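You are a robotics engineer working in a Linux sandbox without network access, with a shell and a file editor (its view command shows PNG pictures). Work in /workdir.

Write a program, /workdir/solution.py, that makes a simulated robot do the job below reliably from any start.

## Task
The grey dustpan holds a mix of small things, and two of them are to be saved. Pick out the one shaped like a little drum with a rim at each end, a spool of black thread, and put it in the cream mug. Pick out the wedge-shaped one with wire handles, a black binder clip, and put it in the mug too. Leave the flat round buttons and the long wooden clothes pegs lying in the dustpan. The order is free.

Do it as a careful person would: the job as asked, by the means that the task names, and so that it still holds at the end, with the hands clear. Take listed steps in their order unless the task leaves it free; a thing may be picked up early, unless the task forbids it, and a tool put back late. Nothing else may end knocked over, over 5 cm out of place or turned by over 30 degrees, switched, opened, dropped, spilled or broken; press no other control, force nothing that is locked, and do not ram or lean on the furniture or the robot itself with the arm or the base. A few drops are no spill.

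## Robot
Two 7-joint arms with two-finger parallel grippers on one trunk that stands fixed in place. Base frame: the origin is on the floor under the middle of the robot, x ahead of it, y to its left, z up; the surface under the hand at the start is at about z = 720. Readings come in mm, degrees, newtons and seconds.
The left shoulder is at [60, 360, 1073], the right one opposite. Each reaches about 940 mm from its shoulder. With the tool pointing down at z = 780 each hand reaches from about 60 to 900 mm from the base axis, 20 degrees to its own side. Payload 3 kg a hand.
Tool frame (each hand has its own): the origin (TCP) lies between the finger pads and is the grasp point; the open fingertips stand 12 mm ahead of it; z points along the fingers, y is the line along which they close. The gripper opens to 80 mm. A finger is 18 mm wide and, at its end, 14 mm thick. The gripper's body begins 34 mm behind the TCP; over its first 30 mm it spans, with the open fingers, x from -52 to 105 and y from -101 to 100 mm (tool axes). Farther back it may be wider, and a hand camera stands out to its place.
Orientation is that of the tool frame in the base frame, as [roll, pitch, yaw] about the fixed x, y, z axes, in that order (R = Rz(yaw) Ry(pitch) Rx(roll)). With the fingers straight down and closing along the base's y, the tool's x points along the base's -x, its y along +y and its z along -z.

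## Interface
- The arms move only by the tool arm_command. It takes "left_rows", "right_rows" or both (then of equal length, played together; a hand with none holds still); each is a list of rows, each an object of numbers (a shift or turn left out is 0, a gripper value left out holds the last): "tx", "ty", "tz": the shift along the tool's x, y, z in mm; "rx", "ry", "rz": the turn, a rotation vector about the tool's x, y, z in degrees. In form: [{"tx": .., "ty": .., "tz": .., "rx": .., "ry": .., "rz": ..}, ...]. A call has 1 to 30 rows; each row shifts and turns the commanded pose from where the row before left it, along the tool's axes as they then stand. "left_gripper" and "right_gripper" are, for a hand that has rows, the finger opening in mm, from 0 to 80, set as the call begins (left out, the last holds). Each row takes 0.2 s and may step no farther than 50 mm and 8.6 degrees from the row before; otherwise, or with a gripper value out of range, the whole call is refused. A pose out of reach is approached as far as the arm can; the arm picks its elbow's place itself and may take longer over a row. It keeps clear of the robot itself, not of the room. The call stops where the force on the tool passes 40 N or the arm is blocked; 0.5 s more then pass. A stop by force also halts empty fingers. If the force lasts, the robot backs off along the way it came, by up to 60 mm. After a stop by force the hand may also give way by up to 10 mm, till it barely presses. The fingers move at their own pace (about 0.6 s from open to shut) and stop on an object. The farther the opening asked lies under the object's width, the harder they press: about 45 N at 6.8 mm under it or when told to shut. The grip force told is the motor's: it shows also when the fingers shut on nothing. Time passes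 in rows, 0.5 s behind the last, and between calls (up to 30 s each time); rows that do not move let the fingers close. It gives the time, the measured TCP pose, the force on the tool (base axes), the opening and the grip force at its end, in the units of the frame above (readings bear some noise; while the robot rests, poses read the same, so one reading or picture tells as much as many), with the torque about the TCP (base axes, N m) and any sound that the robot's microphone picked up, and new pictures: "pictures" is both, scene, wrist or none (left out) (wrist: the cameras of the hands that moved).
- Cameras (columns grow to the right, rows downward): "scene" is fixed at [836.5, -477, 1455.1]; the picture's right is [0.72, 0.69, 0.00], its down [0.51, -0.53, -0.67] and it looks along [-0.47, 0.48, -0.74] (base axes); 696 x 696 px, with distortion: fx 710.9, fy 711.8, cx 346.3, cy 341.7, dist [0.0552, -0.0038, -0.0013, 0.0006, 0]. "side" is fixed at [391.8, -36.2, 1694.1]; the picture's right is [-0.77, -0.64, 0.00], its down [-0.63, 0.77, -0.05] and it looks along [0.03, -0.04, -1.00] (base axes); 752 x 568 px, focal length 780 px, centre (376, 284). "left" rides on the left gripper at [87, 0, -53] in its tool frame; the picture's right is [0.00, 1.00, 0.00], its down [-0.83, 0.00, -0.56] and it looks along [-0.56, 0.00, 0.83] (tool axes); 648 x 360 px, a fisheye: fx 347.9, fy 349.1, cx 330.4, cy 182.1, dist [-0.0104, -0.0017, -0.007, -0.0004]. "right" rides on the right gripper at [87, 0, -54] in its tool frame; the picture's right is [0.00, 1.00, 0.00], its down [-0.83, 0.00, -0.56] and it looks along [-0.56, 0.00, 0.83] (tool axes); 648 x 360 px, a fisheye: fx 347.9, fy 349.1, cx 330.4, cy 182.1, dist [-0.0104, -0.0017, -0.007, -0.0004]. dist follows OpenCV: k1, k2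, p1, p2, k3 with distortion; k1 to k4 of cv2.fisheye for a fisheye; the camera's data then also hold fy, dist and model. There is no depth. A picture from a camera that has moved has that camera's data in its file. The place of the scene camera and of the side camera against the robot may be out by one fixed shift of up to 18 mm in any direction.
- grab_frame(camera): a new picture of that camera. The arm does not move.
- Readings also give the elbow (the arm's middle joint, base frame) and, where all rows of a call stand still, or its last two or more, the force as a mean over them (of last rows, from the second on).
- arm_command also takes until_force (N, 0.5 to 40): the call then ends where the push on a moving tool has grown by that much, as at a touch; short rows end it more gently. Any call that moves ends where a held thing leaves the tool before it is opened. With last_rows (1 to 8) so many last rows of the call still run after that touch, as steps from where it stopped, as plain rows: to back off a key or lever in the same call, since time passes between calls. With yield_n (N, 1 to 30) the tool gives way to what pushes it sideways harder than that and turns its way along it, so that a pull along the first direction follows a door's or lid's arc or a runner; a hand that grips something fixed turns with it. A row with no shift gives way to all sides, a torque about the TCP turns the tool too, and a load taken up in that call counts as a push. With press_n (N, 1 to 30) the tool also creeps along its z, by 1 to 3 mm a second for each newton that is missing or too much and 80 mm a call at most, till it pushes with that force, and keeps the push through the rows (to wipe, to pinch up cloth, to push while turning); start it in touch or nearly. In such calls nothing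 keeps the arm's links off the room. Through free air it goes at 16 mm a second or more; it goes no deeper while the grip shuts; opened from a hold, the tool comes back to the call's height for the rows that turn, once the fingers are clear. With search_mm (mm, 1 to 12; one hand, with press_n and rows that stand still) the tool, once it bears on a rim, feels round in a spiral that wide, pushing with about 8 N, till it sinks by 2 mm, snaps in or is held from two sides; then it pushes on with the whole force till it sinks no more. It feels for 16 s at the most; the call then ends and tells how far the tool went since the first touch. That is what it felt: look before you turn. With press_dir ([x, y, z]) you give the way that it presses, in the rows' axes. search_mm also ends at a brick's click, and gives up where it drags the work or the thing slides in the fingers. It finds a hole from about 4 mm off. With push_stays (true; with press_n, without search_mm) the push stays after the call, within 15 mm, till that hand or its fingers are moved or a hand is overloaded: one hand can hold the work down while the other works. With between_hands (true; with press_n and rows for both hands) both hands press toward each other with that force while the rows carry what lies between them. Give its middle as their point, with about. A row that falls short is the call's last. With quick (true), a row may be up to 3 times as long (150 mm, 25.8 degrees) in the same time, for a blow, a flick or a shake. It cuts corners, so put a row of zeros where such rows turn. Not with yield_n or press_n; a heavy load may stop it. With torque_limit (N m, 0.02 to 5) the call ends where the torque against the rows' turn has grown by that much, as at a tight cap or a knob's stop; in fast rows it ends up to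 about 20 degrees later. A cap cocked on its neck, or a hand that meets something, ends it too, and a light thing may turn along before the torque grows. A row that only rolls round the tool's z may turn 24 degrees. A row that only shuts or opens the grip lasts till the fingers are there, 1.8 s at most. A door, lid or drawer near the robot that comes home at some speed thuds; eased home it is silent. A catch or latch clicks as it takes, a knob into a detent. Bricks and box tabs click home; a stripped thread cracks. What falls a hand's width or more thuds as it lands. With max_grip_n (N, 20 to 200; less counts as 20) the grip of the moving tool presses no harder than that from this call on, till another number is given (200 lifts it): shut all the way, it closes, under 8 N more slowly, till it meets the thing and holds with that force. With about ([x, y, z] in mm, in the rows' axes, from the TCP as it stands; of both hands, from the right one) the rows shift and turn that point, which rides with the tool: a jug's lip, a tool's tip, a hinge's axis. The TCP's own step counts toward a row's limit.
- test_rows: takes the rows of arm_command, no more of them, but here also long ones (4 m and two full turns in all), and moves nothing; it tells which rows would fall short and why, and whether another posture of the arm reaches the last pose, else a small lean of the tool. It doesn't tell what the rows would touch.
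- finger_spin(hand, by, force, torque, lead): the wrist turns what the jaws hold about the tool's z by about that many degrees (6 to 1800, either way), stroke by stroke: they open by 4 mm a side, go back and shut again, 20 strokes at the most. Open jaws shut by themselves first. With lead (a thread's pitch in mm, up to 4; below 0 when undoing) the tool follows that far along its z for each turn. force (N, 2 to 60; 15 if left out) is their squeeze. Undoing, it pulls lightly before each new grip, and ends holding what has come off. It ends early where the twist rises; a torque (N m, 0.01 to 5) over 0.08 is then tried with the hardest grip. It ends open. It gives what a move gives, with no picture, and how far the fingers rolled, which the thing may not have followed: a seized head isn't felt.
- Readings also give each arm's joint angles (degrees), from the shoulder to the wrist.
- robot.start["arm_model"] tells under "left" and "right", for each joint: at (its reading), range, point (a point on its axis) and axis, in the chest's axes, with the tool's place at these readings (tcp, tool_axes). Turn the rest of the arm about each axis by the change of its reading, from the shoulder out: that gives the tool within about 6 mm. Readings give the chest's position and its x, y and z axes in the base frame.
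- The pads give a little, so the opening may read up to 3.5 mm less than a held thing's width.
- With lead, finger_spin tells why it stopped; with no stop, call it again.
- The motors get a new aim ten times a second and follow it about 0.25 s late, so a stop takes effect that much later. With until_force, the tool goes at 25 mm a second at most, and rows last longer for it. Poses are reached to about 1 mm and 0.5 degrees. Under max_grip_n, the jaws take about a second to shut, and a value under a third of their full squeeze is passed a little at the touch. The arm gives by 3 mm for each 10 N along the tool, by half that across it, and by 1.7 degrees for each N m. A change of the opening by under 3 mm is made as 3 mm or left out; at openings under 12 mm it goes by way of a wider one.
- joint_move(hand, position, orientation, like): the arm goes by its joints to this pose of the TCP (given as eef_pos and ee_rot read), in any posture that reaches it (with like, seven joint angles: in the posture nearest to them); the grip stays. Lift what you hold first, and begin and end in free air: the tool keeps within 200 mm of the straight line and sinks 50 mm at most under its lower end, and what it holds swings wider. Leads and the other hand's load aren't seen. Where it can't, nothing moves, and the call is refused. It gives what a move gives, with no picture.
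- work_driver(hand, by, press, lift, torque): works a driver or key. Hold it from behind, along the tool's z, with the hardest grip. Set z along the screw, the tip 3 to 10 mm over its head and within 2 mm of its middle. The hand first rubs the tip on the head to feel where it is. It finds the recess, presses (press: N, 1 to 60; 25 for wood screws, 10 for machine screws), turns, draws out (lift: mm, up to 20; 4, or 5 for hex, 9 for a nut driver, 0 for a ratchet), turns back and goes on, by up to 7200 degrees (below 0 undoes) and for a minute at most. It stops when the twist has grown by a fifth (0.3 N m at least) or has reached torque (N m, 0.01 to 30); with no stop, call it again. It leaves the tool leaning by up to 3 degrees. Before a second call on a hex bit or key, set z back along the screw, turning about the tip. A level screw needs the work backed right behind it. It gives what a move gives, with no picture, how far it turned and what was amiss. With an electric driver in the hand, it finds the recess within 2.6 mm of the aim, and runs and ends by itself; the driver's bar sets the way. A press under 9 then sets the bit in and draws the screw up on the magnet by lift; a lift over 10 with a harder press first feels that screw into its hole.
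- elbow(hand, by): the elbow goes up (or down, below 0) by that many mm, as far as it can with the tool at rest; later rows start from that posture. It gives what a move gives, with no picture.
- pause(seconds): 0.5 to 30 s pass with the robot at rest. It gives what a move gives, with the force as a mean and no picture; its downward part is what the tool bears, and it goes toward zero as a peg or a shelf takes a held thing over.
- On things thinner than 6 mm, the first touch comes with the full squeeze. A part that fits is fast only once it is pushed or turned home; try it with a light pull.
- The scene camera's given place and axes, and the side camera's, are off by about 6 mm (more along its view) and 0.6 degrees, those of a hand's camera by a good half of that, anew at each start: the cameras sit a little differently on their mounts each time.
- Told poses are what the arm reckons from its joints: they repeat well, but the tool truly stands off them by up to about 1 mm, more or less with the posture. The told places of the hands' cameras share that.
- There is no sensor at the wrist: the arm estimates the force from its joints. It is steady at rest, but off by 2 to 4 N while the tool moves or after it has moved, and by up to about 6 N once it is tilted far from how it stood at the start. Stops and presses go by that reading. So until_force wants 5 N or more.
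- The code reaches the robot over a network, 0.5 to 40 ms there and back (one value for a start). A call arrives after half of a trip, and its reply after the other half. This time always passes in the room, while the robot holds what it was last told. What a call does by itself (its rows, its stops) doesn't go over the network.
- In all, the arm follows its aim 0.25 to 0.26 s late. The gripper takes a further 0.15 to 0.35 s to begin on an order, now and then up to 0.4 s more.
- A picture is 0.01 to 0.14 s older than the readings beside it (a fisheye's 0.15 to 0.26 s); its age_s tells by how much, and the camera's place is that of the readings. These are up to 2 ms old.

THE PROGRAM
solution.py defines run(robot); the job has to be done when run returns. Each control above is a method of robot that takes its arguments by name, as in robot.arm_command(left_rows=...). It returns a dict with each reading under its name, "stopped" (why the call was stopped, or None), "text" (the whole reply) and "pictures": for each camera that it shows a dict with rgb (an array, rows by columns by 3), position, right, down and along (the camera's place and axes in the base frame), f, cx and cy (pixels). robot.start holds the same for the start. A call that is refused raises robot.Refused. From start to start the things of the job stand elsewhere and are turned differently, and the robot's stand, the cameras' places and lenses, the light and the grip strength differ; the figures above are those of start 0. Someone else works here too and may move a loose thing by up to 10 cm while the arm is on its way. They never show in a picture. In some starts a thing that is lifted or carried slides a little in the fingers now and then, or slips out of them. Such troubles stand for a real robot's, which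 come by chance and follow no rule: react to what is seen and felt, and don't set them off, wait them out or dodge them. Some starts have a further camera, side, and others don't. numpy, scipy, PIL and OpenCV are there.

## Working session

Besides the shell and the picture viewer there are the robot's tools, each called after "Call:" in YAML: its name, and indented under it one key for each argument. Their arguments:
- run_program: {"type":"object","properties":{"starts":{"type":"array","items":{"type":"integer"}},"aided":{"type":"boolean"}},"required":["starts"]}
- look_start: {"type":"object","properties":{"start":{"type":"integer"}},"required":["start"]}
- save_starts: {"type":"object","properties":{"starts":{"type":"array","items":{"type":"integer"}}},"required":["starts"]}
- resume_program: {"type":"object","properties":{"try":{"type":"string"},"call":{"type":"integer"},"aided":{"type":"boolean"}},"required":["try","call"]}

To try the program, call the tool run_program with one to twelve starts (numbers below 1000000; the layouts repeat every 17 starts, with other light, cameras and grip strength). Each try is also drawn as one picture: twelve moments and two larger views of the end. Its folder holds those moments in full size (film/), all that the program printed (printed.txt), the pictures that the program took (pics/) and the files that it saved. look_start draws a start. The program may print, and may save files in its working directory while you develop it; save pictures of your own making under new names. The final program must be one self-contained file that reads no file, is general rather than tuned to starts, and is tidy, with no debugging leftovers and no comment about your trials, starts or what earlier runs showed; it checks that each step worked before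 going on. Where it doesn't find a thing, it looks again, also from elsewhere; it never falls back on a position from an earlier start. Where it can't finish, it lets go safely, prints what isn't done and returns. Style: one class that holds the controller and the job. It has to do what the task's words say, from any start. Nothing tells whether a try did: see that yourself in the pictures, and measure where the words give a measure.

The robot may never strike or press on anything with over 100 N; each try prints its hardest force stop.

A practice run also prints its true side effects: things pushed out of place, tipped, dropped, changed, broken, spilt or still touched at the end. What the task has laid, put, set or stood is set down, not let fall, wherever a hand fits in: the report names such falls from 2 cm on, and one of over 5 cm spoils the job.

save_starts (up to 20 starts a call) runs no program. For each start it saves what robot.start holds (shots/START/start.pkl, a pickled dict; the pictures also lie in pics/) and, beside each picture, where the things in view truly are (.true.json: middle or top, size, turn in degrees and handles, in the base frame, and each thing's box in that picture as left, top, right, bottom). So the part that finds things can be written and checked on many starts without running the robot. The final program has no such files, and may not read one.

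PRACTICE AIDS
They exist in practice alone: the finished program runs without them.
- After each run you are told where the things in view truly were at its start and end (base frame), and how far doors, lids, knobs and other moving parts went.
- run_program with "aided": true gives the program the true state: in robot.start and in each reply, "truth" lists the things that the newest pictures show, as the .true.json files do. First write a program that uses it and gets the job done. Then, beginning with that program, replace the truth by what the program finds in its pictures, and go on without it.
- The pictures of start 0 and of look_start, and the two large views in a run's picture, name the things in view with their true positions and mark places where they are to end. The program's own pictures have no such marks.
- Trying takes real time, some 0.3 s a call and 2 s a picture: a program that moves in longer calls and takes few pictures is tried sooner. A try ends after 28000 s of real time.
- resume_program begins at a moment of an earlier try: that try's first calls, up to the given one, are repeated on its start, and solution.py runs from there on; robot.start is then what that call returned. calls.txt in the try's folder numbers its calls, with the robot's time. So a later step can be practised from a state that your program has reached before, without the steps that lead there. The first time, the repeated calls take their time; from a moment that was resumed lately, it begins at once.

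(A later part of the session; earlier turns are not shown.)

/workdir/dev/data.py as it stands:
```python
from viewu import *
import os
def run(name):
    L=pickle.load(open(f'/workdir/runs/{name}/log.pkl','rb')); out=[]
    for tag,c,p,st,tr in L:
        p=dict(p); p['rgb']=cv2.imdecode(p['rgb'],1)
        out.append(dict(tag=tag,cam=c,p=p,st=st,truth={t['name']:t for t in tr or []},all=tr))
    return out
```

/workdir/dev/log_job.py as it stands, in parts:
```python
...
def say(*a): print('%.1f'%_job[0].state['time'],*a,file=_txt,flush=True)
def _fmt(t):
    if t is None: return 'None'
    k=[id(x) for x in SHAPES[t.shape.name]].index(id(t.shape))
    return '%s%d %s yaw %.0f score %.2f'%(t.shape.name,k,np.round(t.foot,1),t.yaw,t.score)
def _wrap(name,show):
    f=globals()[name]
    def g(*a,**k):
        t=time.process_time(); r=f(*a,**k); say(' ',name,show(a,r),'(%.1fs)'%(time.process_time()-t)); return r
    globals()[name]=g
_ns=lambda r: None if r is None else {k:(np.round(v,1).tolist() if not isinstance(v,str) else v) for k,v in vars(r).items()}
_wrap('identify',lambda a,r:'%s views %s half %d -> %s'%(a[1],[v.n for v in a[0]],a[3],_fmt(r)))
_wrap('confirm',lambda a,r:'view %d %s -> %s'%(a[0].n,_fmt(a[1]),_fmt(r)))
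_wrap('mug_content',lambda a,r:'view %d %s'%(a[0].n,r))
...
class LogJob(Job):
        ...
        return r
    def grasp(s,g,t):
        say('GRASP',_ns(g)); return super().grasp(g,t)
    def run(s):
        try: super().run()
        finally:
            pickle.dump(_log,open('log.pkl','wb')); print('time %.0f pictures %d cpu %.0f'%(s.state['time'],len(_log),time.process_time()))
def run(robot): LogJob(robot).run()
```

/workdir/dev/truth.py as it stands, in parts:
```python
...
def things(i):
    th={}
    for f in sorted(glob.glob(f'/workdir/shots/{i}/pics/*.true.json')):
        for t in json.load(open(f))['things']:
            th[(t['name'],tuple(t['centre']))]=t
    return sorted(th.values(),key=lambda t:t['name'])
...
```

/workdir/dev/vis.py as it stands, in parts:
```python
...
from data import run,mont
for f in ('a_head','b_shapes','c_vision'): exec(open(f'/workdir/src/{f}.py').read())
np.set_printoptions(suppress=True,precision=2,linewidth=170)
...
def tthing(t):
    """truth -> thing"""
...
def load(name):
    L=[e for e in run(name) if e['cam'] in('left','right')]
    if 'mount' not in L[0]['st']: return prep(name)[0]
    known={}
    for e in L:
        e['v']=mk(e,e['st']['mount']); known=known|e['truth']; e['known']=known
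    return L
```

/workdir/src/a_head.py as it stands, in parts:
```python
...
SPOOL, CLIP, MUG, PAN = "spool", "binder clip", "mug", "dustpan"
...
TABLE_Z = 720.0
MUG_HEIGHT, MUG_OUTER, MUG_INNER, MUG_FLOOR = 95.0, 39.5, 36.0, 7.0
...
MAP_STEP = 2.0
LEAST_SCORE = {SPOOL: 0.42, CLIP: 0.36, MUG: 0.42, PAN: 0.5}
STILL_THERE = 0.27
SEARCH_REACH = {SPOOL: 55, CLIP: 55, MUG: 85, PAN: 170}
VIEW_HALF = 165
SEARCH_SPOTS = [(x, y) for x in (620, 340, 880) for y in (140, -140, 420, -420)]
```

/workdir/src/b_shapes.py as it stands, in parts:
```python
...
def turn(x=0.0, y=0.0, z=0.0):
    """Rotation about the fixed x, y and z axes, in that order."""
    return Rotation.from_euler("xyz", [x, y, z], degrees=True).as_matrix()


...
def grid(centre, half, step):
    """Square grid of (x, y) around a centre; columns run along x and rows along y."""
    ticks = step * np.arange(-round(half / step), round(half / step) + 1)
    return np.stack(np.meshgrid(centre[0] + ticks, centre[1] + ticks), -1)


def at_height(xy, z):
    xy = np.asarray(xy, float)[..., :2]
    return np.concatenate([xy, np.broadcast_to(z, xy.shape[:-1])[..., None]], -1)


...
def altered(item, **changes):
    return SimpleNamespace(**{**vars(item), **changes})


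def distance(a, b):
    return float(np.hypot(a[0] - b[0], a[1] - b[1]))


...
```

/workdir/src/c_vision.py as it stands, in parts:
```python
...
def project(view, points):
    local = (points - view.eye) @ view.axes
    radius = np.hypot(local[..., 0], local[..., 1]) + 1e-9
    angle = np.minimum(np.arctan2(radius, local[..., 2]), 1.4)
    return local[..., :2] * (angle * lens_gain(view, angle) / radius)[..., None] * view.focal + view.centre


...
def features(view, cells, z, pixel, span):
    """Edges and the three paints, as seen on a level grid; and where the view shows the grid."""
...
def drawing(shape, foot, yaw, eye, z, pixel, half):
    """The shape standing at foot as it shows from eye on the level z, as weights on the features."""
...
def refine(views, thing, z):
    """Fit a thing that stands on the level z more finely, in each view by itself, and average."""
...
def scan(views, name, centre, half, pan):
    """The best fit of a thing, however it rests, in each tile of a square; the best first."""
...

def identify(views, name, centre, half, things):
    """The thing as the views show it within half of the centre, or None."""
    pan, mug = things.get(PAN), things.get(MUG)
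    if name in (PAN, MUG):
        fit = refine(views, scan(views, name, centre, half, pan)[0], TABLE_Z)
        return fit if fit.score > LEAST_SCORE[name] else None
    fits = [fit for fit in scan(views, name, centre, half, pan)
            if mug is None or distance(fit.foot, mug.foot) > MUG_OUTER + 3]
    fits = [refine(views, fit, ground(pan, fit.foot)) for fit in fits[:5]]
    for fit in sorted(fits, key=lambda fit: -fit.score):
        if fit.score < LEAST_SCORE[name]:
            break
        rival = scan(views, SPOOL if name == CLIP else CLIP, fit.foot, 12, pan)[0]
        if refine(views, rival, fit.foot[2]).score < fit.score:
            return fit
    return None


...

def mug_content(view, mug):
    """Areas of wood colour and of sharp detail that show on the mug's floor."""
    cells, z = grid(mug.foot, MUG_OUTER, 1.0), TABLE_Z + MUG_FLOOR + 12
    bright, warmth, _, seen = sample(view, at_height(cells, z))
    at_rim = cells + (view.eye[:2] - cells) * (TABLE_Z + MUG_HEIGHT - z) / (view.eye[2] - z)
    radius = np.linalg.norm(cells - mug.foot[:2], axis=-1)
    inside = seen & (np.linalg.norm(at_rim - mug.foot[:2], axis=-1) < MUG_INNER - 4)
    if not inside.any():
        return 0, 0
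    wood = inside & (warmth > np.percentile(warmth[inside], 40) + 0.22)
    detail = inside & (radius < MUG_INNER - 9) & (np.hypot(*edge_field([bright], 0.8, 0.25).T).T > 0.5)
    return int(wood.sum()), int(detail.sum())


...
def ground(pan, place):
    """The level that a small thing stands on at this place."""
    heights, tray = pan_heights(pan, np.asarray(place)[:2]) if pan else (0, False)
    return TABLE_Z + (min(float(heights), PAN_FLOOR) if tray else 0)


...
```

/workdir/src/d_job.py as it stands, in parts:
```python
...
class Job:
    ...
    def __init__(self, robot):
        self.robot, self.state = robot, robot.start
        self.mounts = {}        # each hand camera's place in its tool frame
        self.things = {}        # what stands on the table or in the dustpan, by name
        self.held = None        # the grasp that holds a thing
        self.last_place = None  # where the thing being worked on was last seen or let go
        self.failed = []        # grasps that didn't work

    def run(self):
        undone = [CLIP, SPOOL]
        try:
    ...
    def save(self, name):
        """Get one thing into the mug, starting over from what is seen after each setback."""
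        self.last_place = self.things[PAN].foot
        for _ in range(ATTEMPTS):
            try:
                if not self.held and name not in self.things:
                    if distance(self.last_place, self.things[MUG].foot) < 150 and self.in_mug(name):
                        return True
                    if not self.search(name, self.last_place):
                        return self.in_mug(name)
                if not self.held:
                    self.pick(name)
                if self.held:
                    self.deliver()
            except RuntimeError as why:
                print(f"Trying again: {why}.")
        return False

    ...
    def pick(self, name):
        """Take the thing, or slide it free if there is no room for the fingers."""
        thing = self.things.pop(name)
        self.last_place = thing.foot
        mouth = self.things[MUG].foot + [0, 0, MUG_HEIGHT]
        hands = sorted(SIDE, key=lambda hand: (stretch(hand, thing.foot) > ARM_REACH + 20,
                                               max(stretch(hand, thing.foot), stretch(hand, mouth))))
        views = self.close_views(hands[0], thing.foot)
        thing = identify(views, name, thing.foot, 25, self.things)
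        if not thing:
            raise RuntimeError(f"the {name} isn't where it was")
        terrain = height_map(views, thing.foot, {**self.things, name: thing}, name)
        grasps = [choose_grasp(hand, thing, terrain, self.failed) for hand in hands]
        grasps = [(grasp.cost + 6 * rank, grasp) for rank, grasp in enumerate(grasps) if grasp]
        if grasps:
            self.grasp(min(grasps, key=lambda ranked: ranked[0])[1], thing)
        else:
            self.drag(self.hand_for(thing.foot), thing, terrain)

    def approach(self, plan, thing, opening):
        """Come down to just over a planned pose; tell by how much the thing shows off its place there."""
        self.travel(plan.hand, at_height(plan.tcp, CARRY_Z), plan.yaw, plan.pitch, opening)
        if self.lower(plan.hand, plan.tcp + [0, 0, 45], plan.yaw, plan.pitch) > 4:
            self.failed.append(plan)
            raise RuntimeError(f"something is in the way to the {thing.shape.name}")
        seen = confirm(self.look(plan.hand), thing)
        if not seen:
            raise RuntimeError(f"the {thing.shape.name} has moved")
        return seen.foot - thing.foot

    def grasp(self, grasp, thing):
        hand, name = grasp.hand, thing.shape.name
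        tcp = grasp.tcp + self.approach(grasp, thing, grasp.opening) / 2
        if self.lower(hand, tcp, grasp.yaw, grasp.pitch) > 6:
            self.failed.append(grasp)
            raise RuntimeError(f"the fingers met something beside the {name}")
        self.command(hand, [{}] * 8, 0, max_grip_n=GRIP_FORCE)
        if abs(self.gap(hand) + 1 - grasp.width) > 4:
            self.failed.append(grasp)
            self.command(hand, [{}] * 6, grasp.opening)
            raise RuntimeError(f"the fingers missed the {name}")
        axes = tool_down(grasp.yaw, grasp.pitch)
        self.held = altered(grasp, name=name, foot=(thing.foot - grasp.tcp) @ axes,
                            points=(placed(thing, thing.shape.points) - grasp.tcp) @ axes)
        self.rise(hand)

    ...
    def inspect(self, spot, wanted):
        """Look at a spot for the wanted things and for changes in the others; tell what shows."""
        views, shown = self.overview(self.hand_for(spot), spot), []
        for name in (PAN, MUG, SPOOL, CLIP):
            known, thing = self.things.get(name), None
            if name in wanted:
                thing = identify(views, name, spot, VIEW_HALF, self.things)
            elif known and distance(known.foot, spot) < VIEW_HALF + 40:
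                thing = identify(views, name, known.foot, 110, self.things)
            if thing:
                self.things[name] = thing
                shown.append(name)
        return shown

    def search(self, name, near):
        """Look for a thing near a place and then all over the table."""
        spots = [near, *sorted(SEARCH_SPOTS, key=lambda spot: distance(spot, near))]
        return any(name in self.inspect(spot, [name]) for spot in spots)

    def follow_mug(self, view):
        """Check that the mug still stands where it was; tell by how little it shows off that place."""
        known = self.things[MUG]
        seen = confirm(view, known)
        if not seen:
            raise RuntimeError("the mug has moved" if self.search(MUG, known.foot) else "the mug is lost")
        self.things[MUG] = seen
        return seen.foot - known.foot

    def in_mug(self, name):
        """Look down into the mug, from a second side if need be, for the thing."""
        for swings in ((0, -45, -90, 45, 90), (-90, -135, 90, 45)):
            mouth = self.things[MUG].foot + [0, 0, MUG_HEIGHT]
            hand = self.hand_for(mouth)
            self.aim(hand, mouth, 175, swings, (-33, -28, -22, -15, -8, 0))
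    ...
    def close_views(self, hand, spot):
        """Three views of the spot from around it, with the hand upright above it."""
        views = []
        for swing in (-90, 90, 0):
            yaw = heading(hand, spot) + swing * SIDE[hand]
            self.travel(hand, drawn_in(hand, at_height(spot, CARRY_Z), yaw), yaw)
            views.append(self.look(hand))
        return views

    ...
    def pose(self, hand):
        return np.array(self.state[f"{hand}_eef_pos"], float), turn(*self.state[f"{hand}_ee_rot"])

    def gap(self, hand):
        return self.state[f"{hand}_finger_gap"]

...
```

```bash
cd /workdir && python3 - <<'E'
def sub(f,a,b):
    s=open(f).read(); assert s.count(a)==1,(f,a,s.count(a)); open(f,'w').write(s.replace(a,b))
def cut(f,a,b,new):
    s=open(f).read(); i=s.index(a); j=s.index(b,i); open(f,'w').write(s[:i]+new+s[j:])
A,B,C,D=['src/%s.py'%n for n in('a_head','b_shapes','c_vision','d_job')]
cut(C,'def identify','def mug_content','''def identify(views, name, centre, half, things, mirages=()):
    """The thing as the views show it within half of the centre, or None.

    The small things aren't sought in the mug, nor where a close look has shown them not to be.
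    """
    pan, mug = things.get(PAN), things.get(MUG)
    fits = scan(views, name, centre, half, pan)
    if name in (PAN, MUG):
        fit = refine(views, fits[0], TABLE_Z)
        return fit if fit.score > LEAST_SCORE[name] else None
    fits = [fit for fit in fits if all(distance(fit.foot, place) > 12 for place in mirages)
            and (mug is None or distance(fit.foot, mug.foot) > MUG_OUTER + 3)]
    fits = [refine(views, fit, ground(pan, fit.foot)) for fit in fits[:6]]
    for fit in sorted(fits, key=lambda fit: -fit.score):
        if fit.score > LEAST_SCORE[name] and (name == SPOOL or not identify(views, SPOOL, fit.foot, 18, things)):
            return fit
    return None


def confirm(view, thing):
    """The thing, fitted anew, if the view shows it still at its place; else None."""
    seen = refine([view], thing, thing.foot[2])
    return seen if seen.score > STILL_THERE[thing.shape.name] else None


''')
sub(A,"LEAST_SCORE = {SPOOL: 0.42, CLIP: 0.36, MUG: 0.42, PAN: 0.5}","LEAST_SCORE = {SPOOL: 0.46, CLIP: 0.44, MUG: 0.5, PAN: 0.55}")
sub(A,"STILL_THERE = 0.27","STILL_THERE = {SPOOL: 0.28, CLIP: 0.3, MUG: 0.33}")
sub(A,"(620, 340, 880)","(640, 360, 900)")
sub(D,"        self.failed = []        # grasps that didn't work\n","        self.failed = []        # grasps that didn't work\n        self.mirages = []       # places that looked like the thing from afar, but not from close\n        self.doubted = None     # where the thing last failed to show from right above it\n")
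sub(D,"        self.last_place = self.things[PAN].foot\n","        self.last_place, self.failed, self.mirages = self.things[PAN].foot, [], []\n")
sub(D,"""        thing = self.things.pop(name)
        self.last_place = thing.foot
""","""        thing = self.things.pop(name)
""")
sub(D,"""        thing = identify(views, name, thing.foot, 25, self.things)
        if not thing:
            raise RuntimeError(f"the {name} isn't where it was")
""","""        expected, thing = thing.foot, identify(views, name, thing.foot, 25, self.things)
        if not thing:
            self.mirages.append(expected)
            raise RuntimeError(f"the {name} isn't where it seemed to be")
        self.last_place, self.mirages = thing.foot, []
""")
sub(D,"""        if not seen:
            raise RuntimeError(f"the {thing.shape.name} has moved")
        return seen.foot - thing.foot
""","""        if seen:
            return seen.foot - thing.foot
        if self.doubted is not None and distance(self.doubted, thing.foot) < 5:
            return np.zeros(3)
        self.doubted = thing.foot
        raise RuntimeError(f"the {thing.shape.name} seems to have moved")
""")
sub(D,"if abs(self.gap(hand) + 1 - grasp.width) > 4:","if not grasp.width - 7 < self.gap(hand) < grasp.width + 3:")
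sub(D,"thing = identify(views, name, spot, VIEW_HALF, self.things)","thing = identify(views, name, spot, VIEW_HALF, self.things, self.mirages)")
sub(D,"distance(known.foot, spot) < VIEW_HALF + 40","distance(known.foot, spot) < VIEW_HALF")
sub(D,"""        seen = confirm(view, known)
        if not seen:
            raise RuntimeError("the mug has moved" if self.search(MUG, known.foot) else "the mug is lost")
        self.things[MUG] = seen
        return seen.foot - known.foot
""","""        seen = confirm(view, known)
        if seen:
            self.things[MUG] = seen
            return seen.foot - known.foot
        seen = identify([view], MUG, known.foot, 110, self.things)
        if seen:
            self.things[MUG] = seen
        elif not self.search(MUG, known.foot):
            raise RuntimeError("the mug is nowhere to be seen")
        raise RuntimeError("the mug has moved")
""")
sub(D,"for swing in (-90, 90, 0):","for swing in (-80, 0, 80):")
sub('dev/log_job.py',"    def grasp(s,g,t):\n        say('GRASP',_ns(g)); return super().grasp(g,t)\n","""    def grasp(s,g,t):
        say('GRASP',_ns(g)); return super().grasp(g,t)
    def command(s,hand,rows,opening=None,**o):
        try: r=super().command(hand,rows,opening,**o)
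        except RuntimeError as e: say('SLIP',s.pose(hand)[0]); raise
        if not any(rows): say('grip',opening,s.gap(hand),s.state[hand+'_grip_force'])
        return r
""")
sub('dev/log_job.py',"_wrap('confirm',lambda a,r:'view %d %s -> %s'%(a[0].n,_fmt(a[1]),_fmt(r)))","_wrap('confirm',lambda a,r:'view %d %s -> %s'%(a[0].n,_fmt(a[1]),_fmt(r) if r else 'NONE %.2f'%refine([a[0]],a[1],a[1].foot[2]).score))")
E
cd dev && cat > t8.py <<'E'
from vis import *
rng=np.random.default_rng(0)
R={}
for r in sys.argv[1:]:
    L=load(r); cnt={}
    for i,e in enumerate(L):
        t=e['tag']; K=e['truth']
        if t=='approach' or t.startswith('hover'):
            n=min([k for k in('binder clip','thread spool') if k in K],key=lambda k:distance(K[k]['centre'],e['v'].tcp),default=None)
            if n is None or distance(K[n]['centre'],e['v'].tcp)>30: continue
            key=n+str(tthing(K[n]).k)
        elif t in('deliver','in_mug','inside') or t[:8] in('over mug','near mug','in mouth'):
            n='mug'; K=e['known']
            if distance(tthing(K[n]).foot,e['v'].tcp)>70: continue
            key='mug '+('in' if t[:3] in('in_','ins') else 'high' if e['v'].tcp[2]>870 else 'low')
        else: continue
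        cnt[key]=cnt.get(key,0)+1
        if cnt[key]>3: continue
        th=tthing(K[n]); g=refine([e['v']],altered(th,foot=th.foot+[1.5,-1.5,0]),th.foot[2]); neg=[]
        for k in range(14):
            a=rng.uniform(0,360); f=th.foot+turn(z=a)[:,0]*rng.uniform(22,70); neg.append(refine([e['v']],altered(th,foot=f),f[2]).score)
        R.setdefault(key,[]).append((g.score,max(neg),distance(g.foot,th.foot)))
for k,v in sorted(R.items()):
    v=np.array(v); print(k,'\n pos',np.sort(v[:,0]),'\n neg',np.sort(v[:,1])[::-1][:8],'\n err',np.sort(v[:,2])[::-1][:8])
E
export OMP_NUM_THREADS=1; time python3 t8.py 007_start{10,11,4,7} 005_start{1,3,4,5,6,7,8,9}
```

```text
binder clip0 
 pos [0.35 0.38 0.39 0.39 0.4  0.43 0.43 0.43 0.43 0.44 0.44 0.45 0.45 0.46 0.48 0.49 0.5  0.54 0.54 0.69 0.7  0.71 0.72 0.74 0.74 0.75] 
 neg [0.36 0.28 0.28 0.25 0.25 0.22 0.22 0.22] 
 err [3.32 3.28 3.28 2.86 2.6  2.22 1.8  1.8 ]
mug high 
 pos [0.51 0.52 0.53 0.53 0.54 0.54 0.55 0.56 0.63 0.63 0.64 0.65 0.65 0.65 0.7  0.72 0.72 0.72] 
 neg [0.33 0.31 0.28 0.27 0.26 0.25 0.25 0.25] 
 err [2.9  2.51 1.86 1.65 1.49 1.43 1.4  1.37]
mug in 
 pos [0.64 0.64 0.66 0.66 0.67 0.67 0.68 0.7  0.7  0.7  0.7  0.72 0.73 0.73] 
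 neg [0.35 0.27 0.27 0.26 0.24 0.24 0.23 0.23] 
 err [3.17 2.37 1.95 1.9  1.55 1.36 1.25 0.8 ]
mug low 
 pos [0.29 0.3  0.4  0.41 0.55 0.56 0.57 0.57 0.58 0.58 0.59 0.59 0.59 0.59 0.6  0.6  0.6  0.61 0.62 0.62 0.62 0.64 0.64 0.65 0.66 0.66] 
 neg [0.4  0.39 0.33 0.32 0.32 0.31 0.29 0.28] 
 err [2.89 2.33 2.26 2.17 1.98 1.9  1.8  1.74]
thread spool0 
 pos [0.67 0.7  0.7  0.72 0.72 0.72 0.73 0.73 0.73 0.73 0.74 0.74 0.75 0.75 0.75 0.75 0.75 0.77 0.77 0.81] 
 neg [0.31 0.22 0.21 0.18 0.17 0.15 0.15 0.14] 
 err [1.75 1.62 1.45 1.32 1.28 1.17 1.14 0.97]
thread spool1 
 pos [0.31 0.33 0.34] 
 neg [0.15 0.13 0.12] 
 err [3.05 3.04 2.34]
real	1m48.140s
user	1m45.174s
sys	0m2.017s
```

```bash
cd /workdir/dev && cat > t9.py <<'E'
from vis import *
ims=[]
for r in ('007_start7','007_start11','007_start4','005_start1','005_start6'):
    L=load(r); n=0
    for i,e in enumerate(L):
        if (e['tag']=='deliver' or e['tag'][:8]=='in mouth') and e['v'].tcp[2]<840 and n<2:
            n+=1; th=tthing(e['known']['mug']); g=refine([e['v']],th,720); print(r,i,e['v'].tcp[2],round(g.score,2))
            if n==1:
                v=e['v']; z=815; px=1.2; half=110
                im,seen=features(v,grid(th.foot,half*px,px),z,px,half); w=drawing(th.shape,th.foot,th.yaw,v.eye,z,px,half)
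                a=np.dstack([np.hypot(im[...,0],im[...,1]),np.hypot(w[...,0],w[...,1])*1500,seen*.3]); 
                b=cv2.remap(e['p']['rgb'][...,::-1].copy(),project(v,at_height(grid(th.foot,half*px,px),z)).astype(np.float32),None,1)
                ims.append(np.vstack([b,np.uint8(np.clip(a,0,1)*255)]))
cv2.imwrite('m.png',cv2.resize(np.hstack(ims),None,fx=1.6,fy=1.6))
E
python3 t9.py
```

```text
007_start7 21 830.7 0.68
007_start7 27 830.6 0.68
007_start11 115 829.4 0.31
007_start4 31 829.6 0.65
005_start1 22 829.9 0.61
005_start1 31 814.1 0.25
005_start6 13 829.8 0.6
005_start6 22 814.1 0.34
```

View /workdir/dev/m.png

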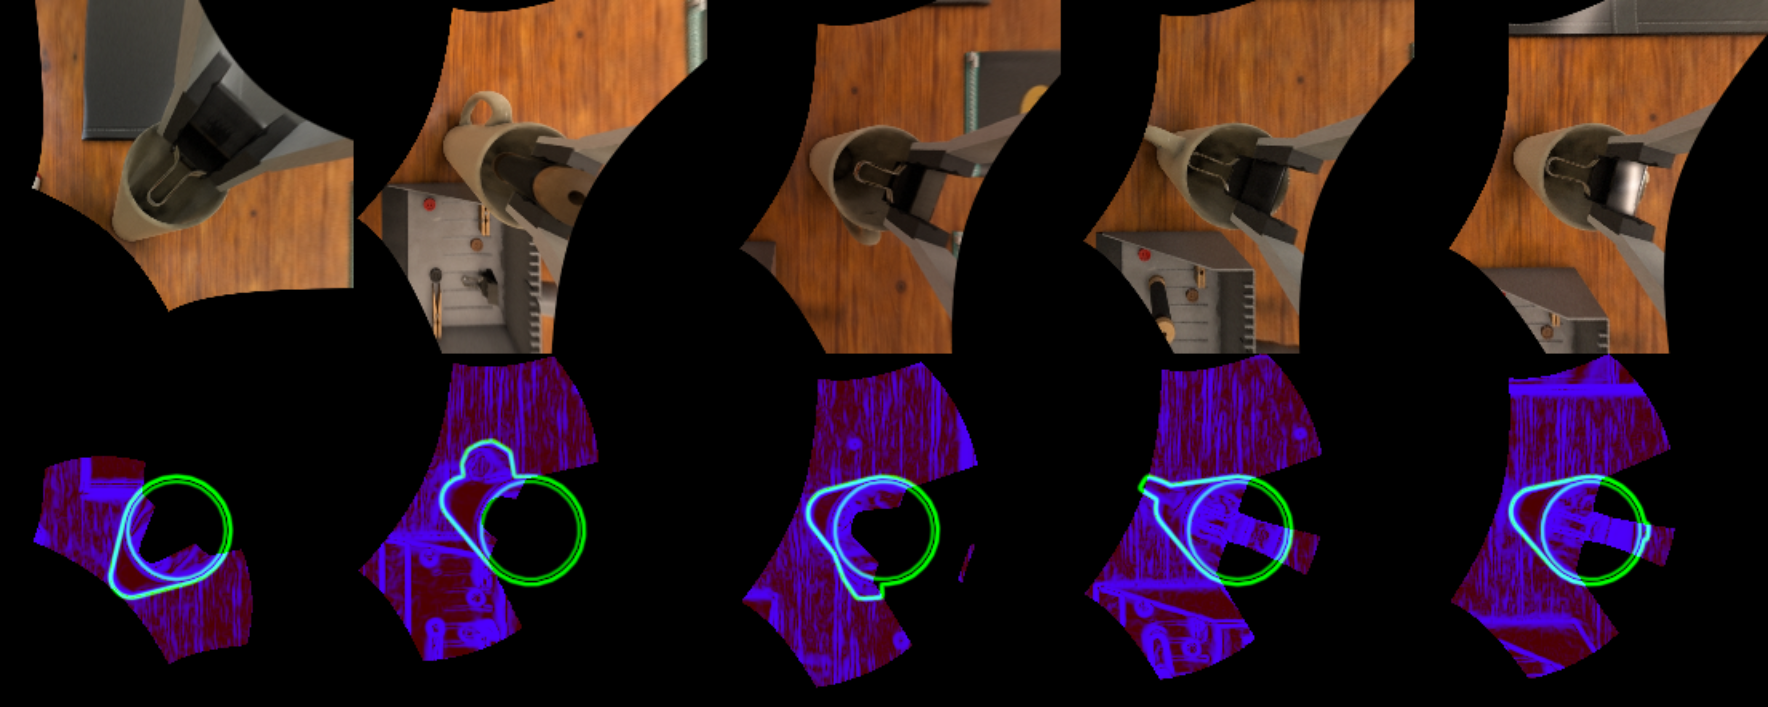

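```bash
cd /workdir && cat src/a_head.py src/b_shapes.py && cat dev/build.sh
```

```text
"""Take the spool of thread and the binder clip out of the dustpan and put them in the mug.

Things are found by drawing their shapes as a hand camera would see them and matching the
drawings against the pictures. Grasps are chosen against a height map of what stands around.
Lengths are in mm, angles in degrees, forces in N, places in the base frame.
"""
from itertools import product
from types import SimpleNamespace

import cv2
import numpy as np
from scipy.spatial.transform import Rotation

SPOOL, CLIP, MUG, PAN = "spool", "binder clip", "mug", "dustpan"
BLACK, PALE, GREY = range(3)

TABLE_Z = 720.0
MUG_HEIGHT, MUG_OUTER, MUG_INNER, MUG_FLOOR = 95.0, 39.5, 36.0, 7.0
PAN_FLOOR, PAN_WALL, PEG_HEIGHT = 3.5, 48.0, 12.0

SIDE = {"left": 1, "right": -1}
SHOULDER = np.array([60.0, 360.0, 1073.0])
WRIST_BACK, WRIST_ASIDE, ARM_REACH, WRIST_SWING = 207.0, 88.0, 700.0, 145.0
ROW_KEYS = ("tx", "ty", "tz", "rx", "ry", "rz")
CAMERA_PLACE, CAMERA_AIM = np.array([87.0, 0.0, -53.0]), np.array([-0.56, 0.0, 0.83])
PARK = np.array([430.0, 470.0, 1050.0])
# The dark pad's edge that faces the hand camera, in the tool frame, with the fingers shut.
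PAD_OUTLINE = [(9, -0.8, 9.6), (9, 10, 9.6), (9, 10, -6.1), (9, 1.2, -13.1)]

CARRY_Z = TABLE_Z + MUG_HEIGHT + 70
GRIP_FORCE, TOUCH_FORCE = 40, 7
ATTEMPTS = 14
MAP_STEP = 2.0
LEAST_SCORE = {SPOOL: 0.46, CLIP: 0.44, MUG: 0.5, PAN: 0.55}
STILL_THERE = {SPOOL: 0.28, CLIP: 0.3, MUG: 0.33}
SEARCH_REACH = {SPOOL: 55, CLIP: 55, MUG: 85, PAN: 170}
VIEW_HALF = 165
SEARCH_SPOTS = [(x, y) for x in (640, 360, 900) for y in (140, -140, 420, -420)]
# ---------------------------------------------------------------- geometry

def turn(x=0.0, y=0.0, z=0.0):
    """Rotation about the fixed x, y and z axes, in that order."""
    return Rotation.from_euler("xyz", [x, y, z], degrees=True).as_matrix()


def tool_down(yaw, pitch=0.0, roll=0.0):
    """Tool axes with the fingers down and the camera looking toward yaw."""
    return turn(roll, -pitch, yaw) @ np.diag([-1.0, 1.0, -1.0])


def box(xs, ys, zs):
    return np.array(list(product(xs, ys, zs)), float)


def ring(radius, *heights):
    angles = np.linspace(0, 2 * np.pi, 24, endpoint=False)
    return np.array([[radius * np.cos(a), radius * np.sin(a), z] for z in heights for a in angles])


def grid(centre, half, step):
    """Square grid of (x, y) around a centre; columns run along x and rows along y."""
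    ticks = step * np.arange(-round(half / step), round(half / step) + 1)
    return np.stack(np.meshgrid(centre[0] + ticks, centre[1] + ticks), -1)


def at_height(xy, z):
    xy = np.asarray(xy, float)[..., :2]
    return np.concatenate([xy, np.broadcast_to(z, xy.shape[:-1])[..., None]], -1)


# ---------------------------------------------------------------- shapes of the things
# A part is (corners of a convex piece, paint, shade). A shape is a thing in one way of resting.

def spool_parts():
    parts = [(ring(12, -17.5, 17.5), BLACK, 30)]
    for end in (-1, 1):
        parts += [(ring(14, 17.5 * end, 21.5 * end), PALE, 220), (ring(3.2, 21.6 * end), BLACK, 30)]
    return parts


def clip_parts():
    """The origin is in the middle of the body; the wire handles point along -x."""
    parts = [(box([9], [-16, 16], [-7.6, 7.6]), BLACK, 45)]
    wire = [(-10, 12), (-15, 5.5), (-37, 6.3), (-41.5, 3.5), (-42.5, 0)]
    for side in (-1, 1):
        slope = np.vstack([box([9], [-16, 16], [7 * side]), box([-11.5], [-16, 16], [side])])
        end = np.vstack([box([9], [16 * side], [-7, 7]), box([-11.5], [16 * side], [-1, 1])])
        parts += [(box([-6.5, 9], [-16, 16], [7.6 * side]), BLACK, 50),
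                  (slope, BLACK, 35), (end, BLACK, 10)]
        parts += [(np.array([[x, y * side, 0] for x, y in pair]), None, 165)
                  for pair in zip(wire, wire[1:])]
    return parts


def mug_parts():
    return [(ring(MUG_OUTER, 0, MUG_HEIGHT), PALE, 230), (ring(MUG_INNER, MUG_HEIGHT), PALE, 170),
            (np.vstack([box([39, 62], [-6, 6], [25, 83]), box([77], [-6, 6], [45, 68])]), PALE, 230)]


def pan_parts():
    """The origin is under the middle of the tray; the handle points along +x."""
    parts = [(box([-62, 106], [-120, 120], [PAN_FLOOR]), GREY, 200),
             (box([-108, -62], [-120, 120], [1.5]), GREY, 30),
             (box([107], [-122, 122], [0, 48]), GREY, 70),
             (np.vstack([box([108], [-11, 11], [44]), box([234], [-11, 11], [56])]), GREY, 200)]
    for y in (-121, 121):
        parts.append((np.array([[-98, y, 2], [55, y, 48], [108, y, 48], [108, y, 0]], float), GREY, 70))
    return parts


def make_shape(name, parts, axes, yaws, level, pixel, grips=()):
    """Set the parts down on z = 0, turned by axes.

    yaws are the turns worth trying, level is the height of the telling edges and pixel the
    grain of a search. A grip is (x of the grasp point, height of the fingertips, yaws of the
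    hand, width, cost), all against the shape as it rests.
    """
    parts = [(corners @ axes.T, paint, shade) for corners, paint, shade in parts]
    foot = [0, 0, min(corners[:, 2].min() for corners, _, _ in parts)]
    parts = [(corners - foot, paint, shade) for corners, paint, shade in parts]
    points = np.vstack([corners for corners, _, _ in parts])
    return SimpleNamespace(name=name, parts=parts, points=points, yaws=yaws, level=level,
                           pixel=pixel, grips=grips, height=points[:, 2].max())


ALONG, ACROSS, ANY = (0, 180), (90, 270), range(0, 360, 15)
SHAPES = {
    SPOOL: [make_shape(SPOOL, spool_parts(), turn(), [0], 36, 1.3,
                       [(0, 21, ANY, 28, 0), (0, 28, ANY, 28, 3)]),
            make_shape(SPOOL, spool_parts(), turn(y=90), range(0, 180, 15), 14, 1.3,
                       [(0, 3, ALONG, 24, 0), (0, 3, ACROSS, 43, 4)])],
    CLIP: [make_shape(CLIP, clip_parts(), turn(y=-7), range(0, 360, 12), 12, 1.3,
                      [(1, 2.5, ALONG, 32, 0), (7, 2.5, ALONG, 32, 2), (-4, 2.5, ALONG, 32, 2),
                       (-26, 1.5, ALONG, 13, 6)]),
           make_shape(CLIP, clip_parts(), turn(y=90), range(0, 180, 15), 14, 1.3,
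                      [(0, 9, ALONG, 32, 0), (0, 28, ALONG, 13, 4)]),
           make_shape(CLIP, clip_parts(), turn(x=90), range(0, 360, 15), 20, 1.3,
                      [(2, 10, ALONG, 15, 0), (2, 18, ALONG, 15, 2)])],
    MUG: [make_shape(MUG, mug_parts(), turn(), range(0, 360, 20), MUG_HEIGHT, 2.0)],
    PAN: [make_shape(PAN, pan_parts(), turn(), range(0, 360, 6), 10, 4.0)],
}


def placed(thing, points):
    """Points given against a thing's shape, in the base frame."""
    return thing.foot + points @ turn(z=thing.yaw).T


def altered(item, **changes):
    return SimpleNamespace(**{**vars(item), **changes})


def distance(a, b):
    return float(np.hypot(a[0] - b[0], a[1] - b[1]))


# ---------------------------------------------------------------- the arms

def finger_points(gap):
    """Points on the outline of both fingers, in the tool frame."""
    levels = [(12, 15, 9), (3, 15, 9), (-6, 15, 9), (-14, 21, 10), (-22, 27.5, 10.5), (-33, 27.5, 10.5)]
    return np.array([[wide * a, side * (gap / 2 + thick * b), z]
                     for z, thick, wide in levels
                     for side, a, b in product((-1, 1), (-1, -0.5, 0, 0.5, 1), (0, 0.33, 0.67, 1))])




def hand_points(gap):
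    """Points on the fingers and on the underside of the gripper's body and camera."""
    across = np.linspace(-101, 101, 35)
    return np.vstack([finger_points(gap), box(np.linspace(-22, 22, 9), across, [-34]),
                      box(np.linspace(-52, 52, 19), across, [-43]),
                      box(np.linspace(57, 105, 9), np.linspace(-35, 35, 13), [-38])])


def shoulder(hand):
    return SHOULDER * [1, SIDE[hand], 1]


def heading(hand, point):
    x, y = np.asarray(point)[:2] - shoulder(hand)[:2]
    return np.degrees(np.arctan2(y, x))


def wrist_yaw(hand, point, yaw):
    """The yaw, give or take full turns, nearest the middle of the wrist's range, and how far off it is."""
    middle = heading(hand, point) - 45 * SIDE[hand]
    off = (yaw - middle + 180) % 360 - 180
    return middle + off, abs(off)


def stretch(hand, tcp, yaw=0.0, pitch=0.0):
    """How far the wrist is from the shoulder with the tool at this pose."""
    fingers = tool_down(yaw, pitch)[:, 2]
    arm = tcp - WRIST_BACK * fingers - shoulder(hand)
    along = arm @ fingers
    return np.hypot(along, np.linalg.norm(arm - along * fingers) - WRIST_ASIDE)


def reaches(hand, tcp, yaw, pitch=0.0):
    return stretch(hand, tcp, yaw, pitch) < ARM_REACH and wrist_yaw(hand, tcp, yaw)[1] < WRIST_SWING


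def drawn_in(hand, tcp, yaw, pitch=0.0):
    """The place, moved toward the shoulder as far as is needed to reach it."""
    inward = turn(z=heading(hand, tcp)) @ [-10, 0, 0]
    for _ in range(50):
        if stretch(hand, tcp, yaw, pitch) < ARM_REACH:
            break
        tcp = tcp + inward
    return tcp


def attitude(hand, tcp, axes):
    """The yaw, pitch and roll of these tool axes, as tool_down takes them."""
    roll, pitch, yaw = Rotation.from_matrix(axes @ tool_down(0)).as_euler("xyz", degrees=True)
    return np.array([wrist_yaw(hand, tcp, yaw)[0], -pitch, roll])
#!/bin/bash
cd /workdir; python3 - "$@" <<'P'
import sys
parts=[open(f'src/{f}.py').read().strip('\n') for f in ('a_head','b_shapes','c_vision','d_job')]
open('solution.py','w').write('\n\n\n'.join(parts)+'\n'+''.join(open(f'dev/{f}.py').read() for f in sys.argv[1:]))
P
python3 -m py_compile solution.py && wc -l solution.py
```

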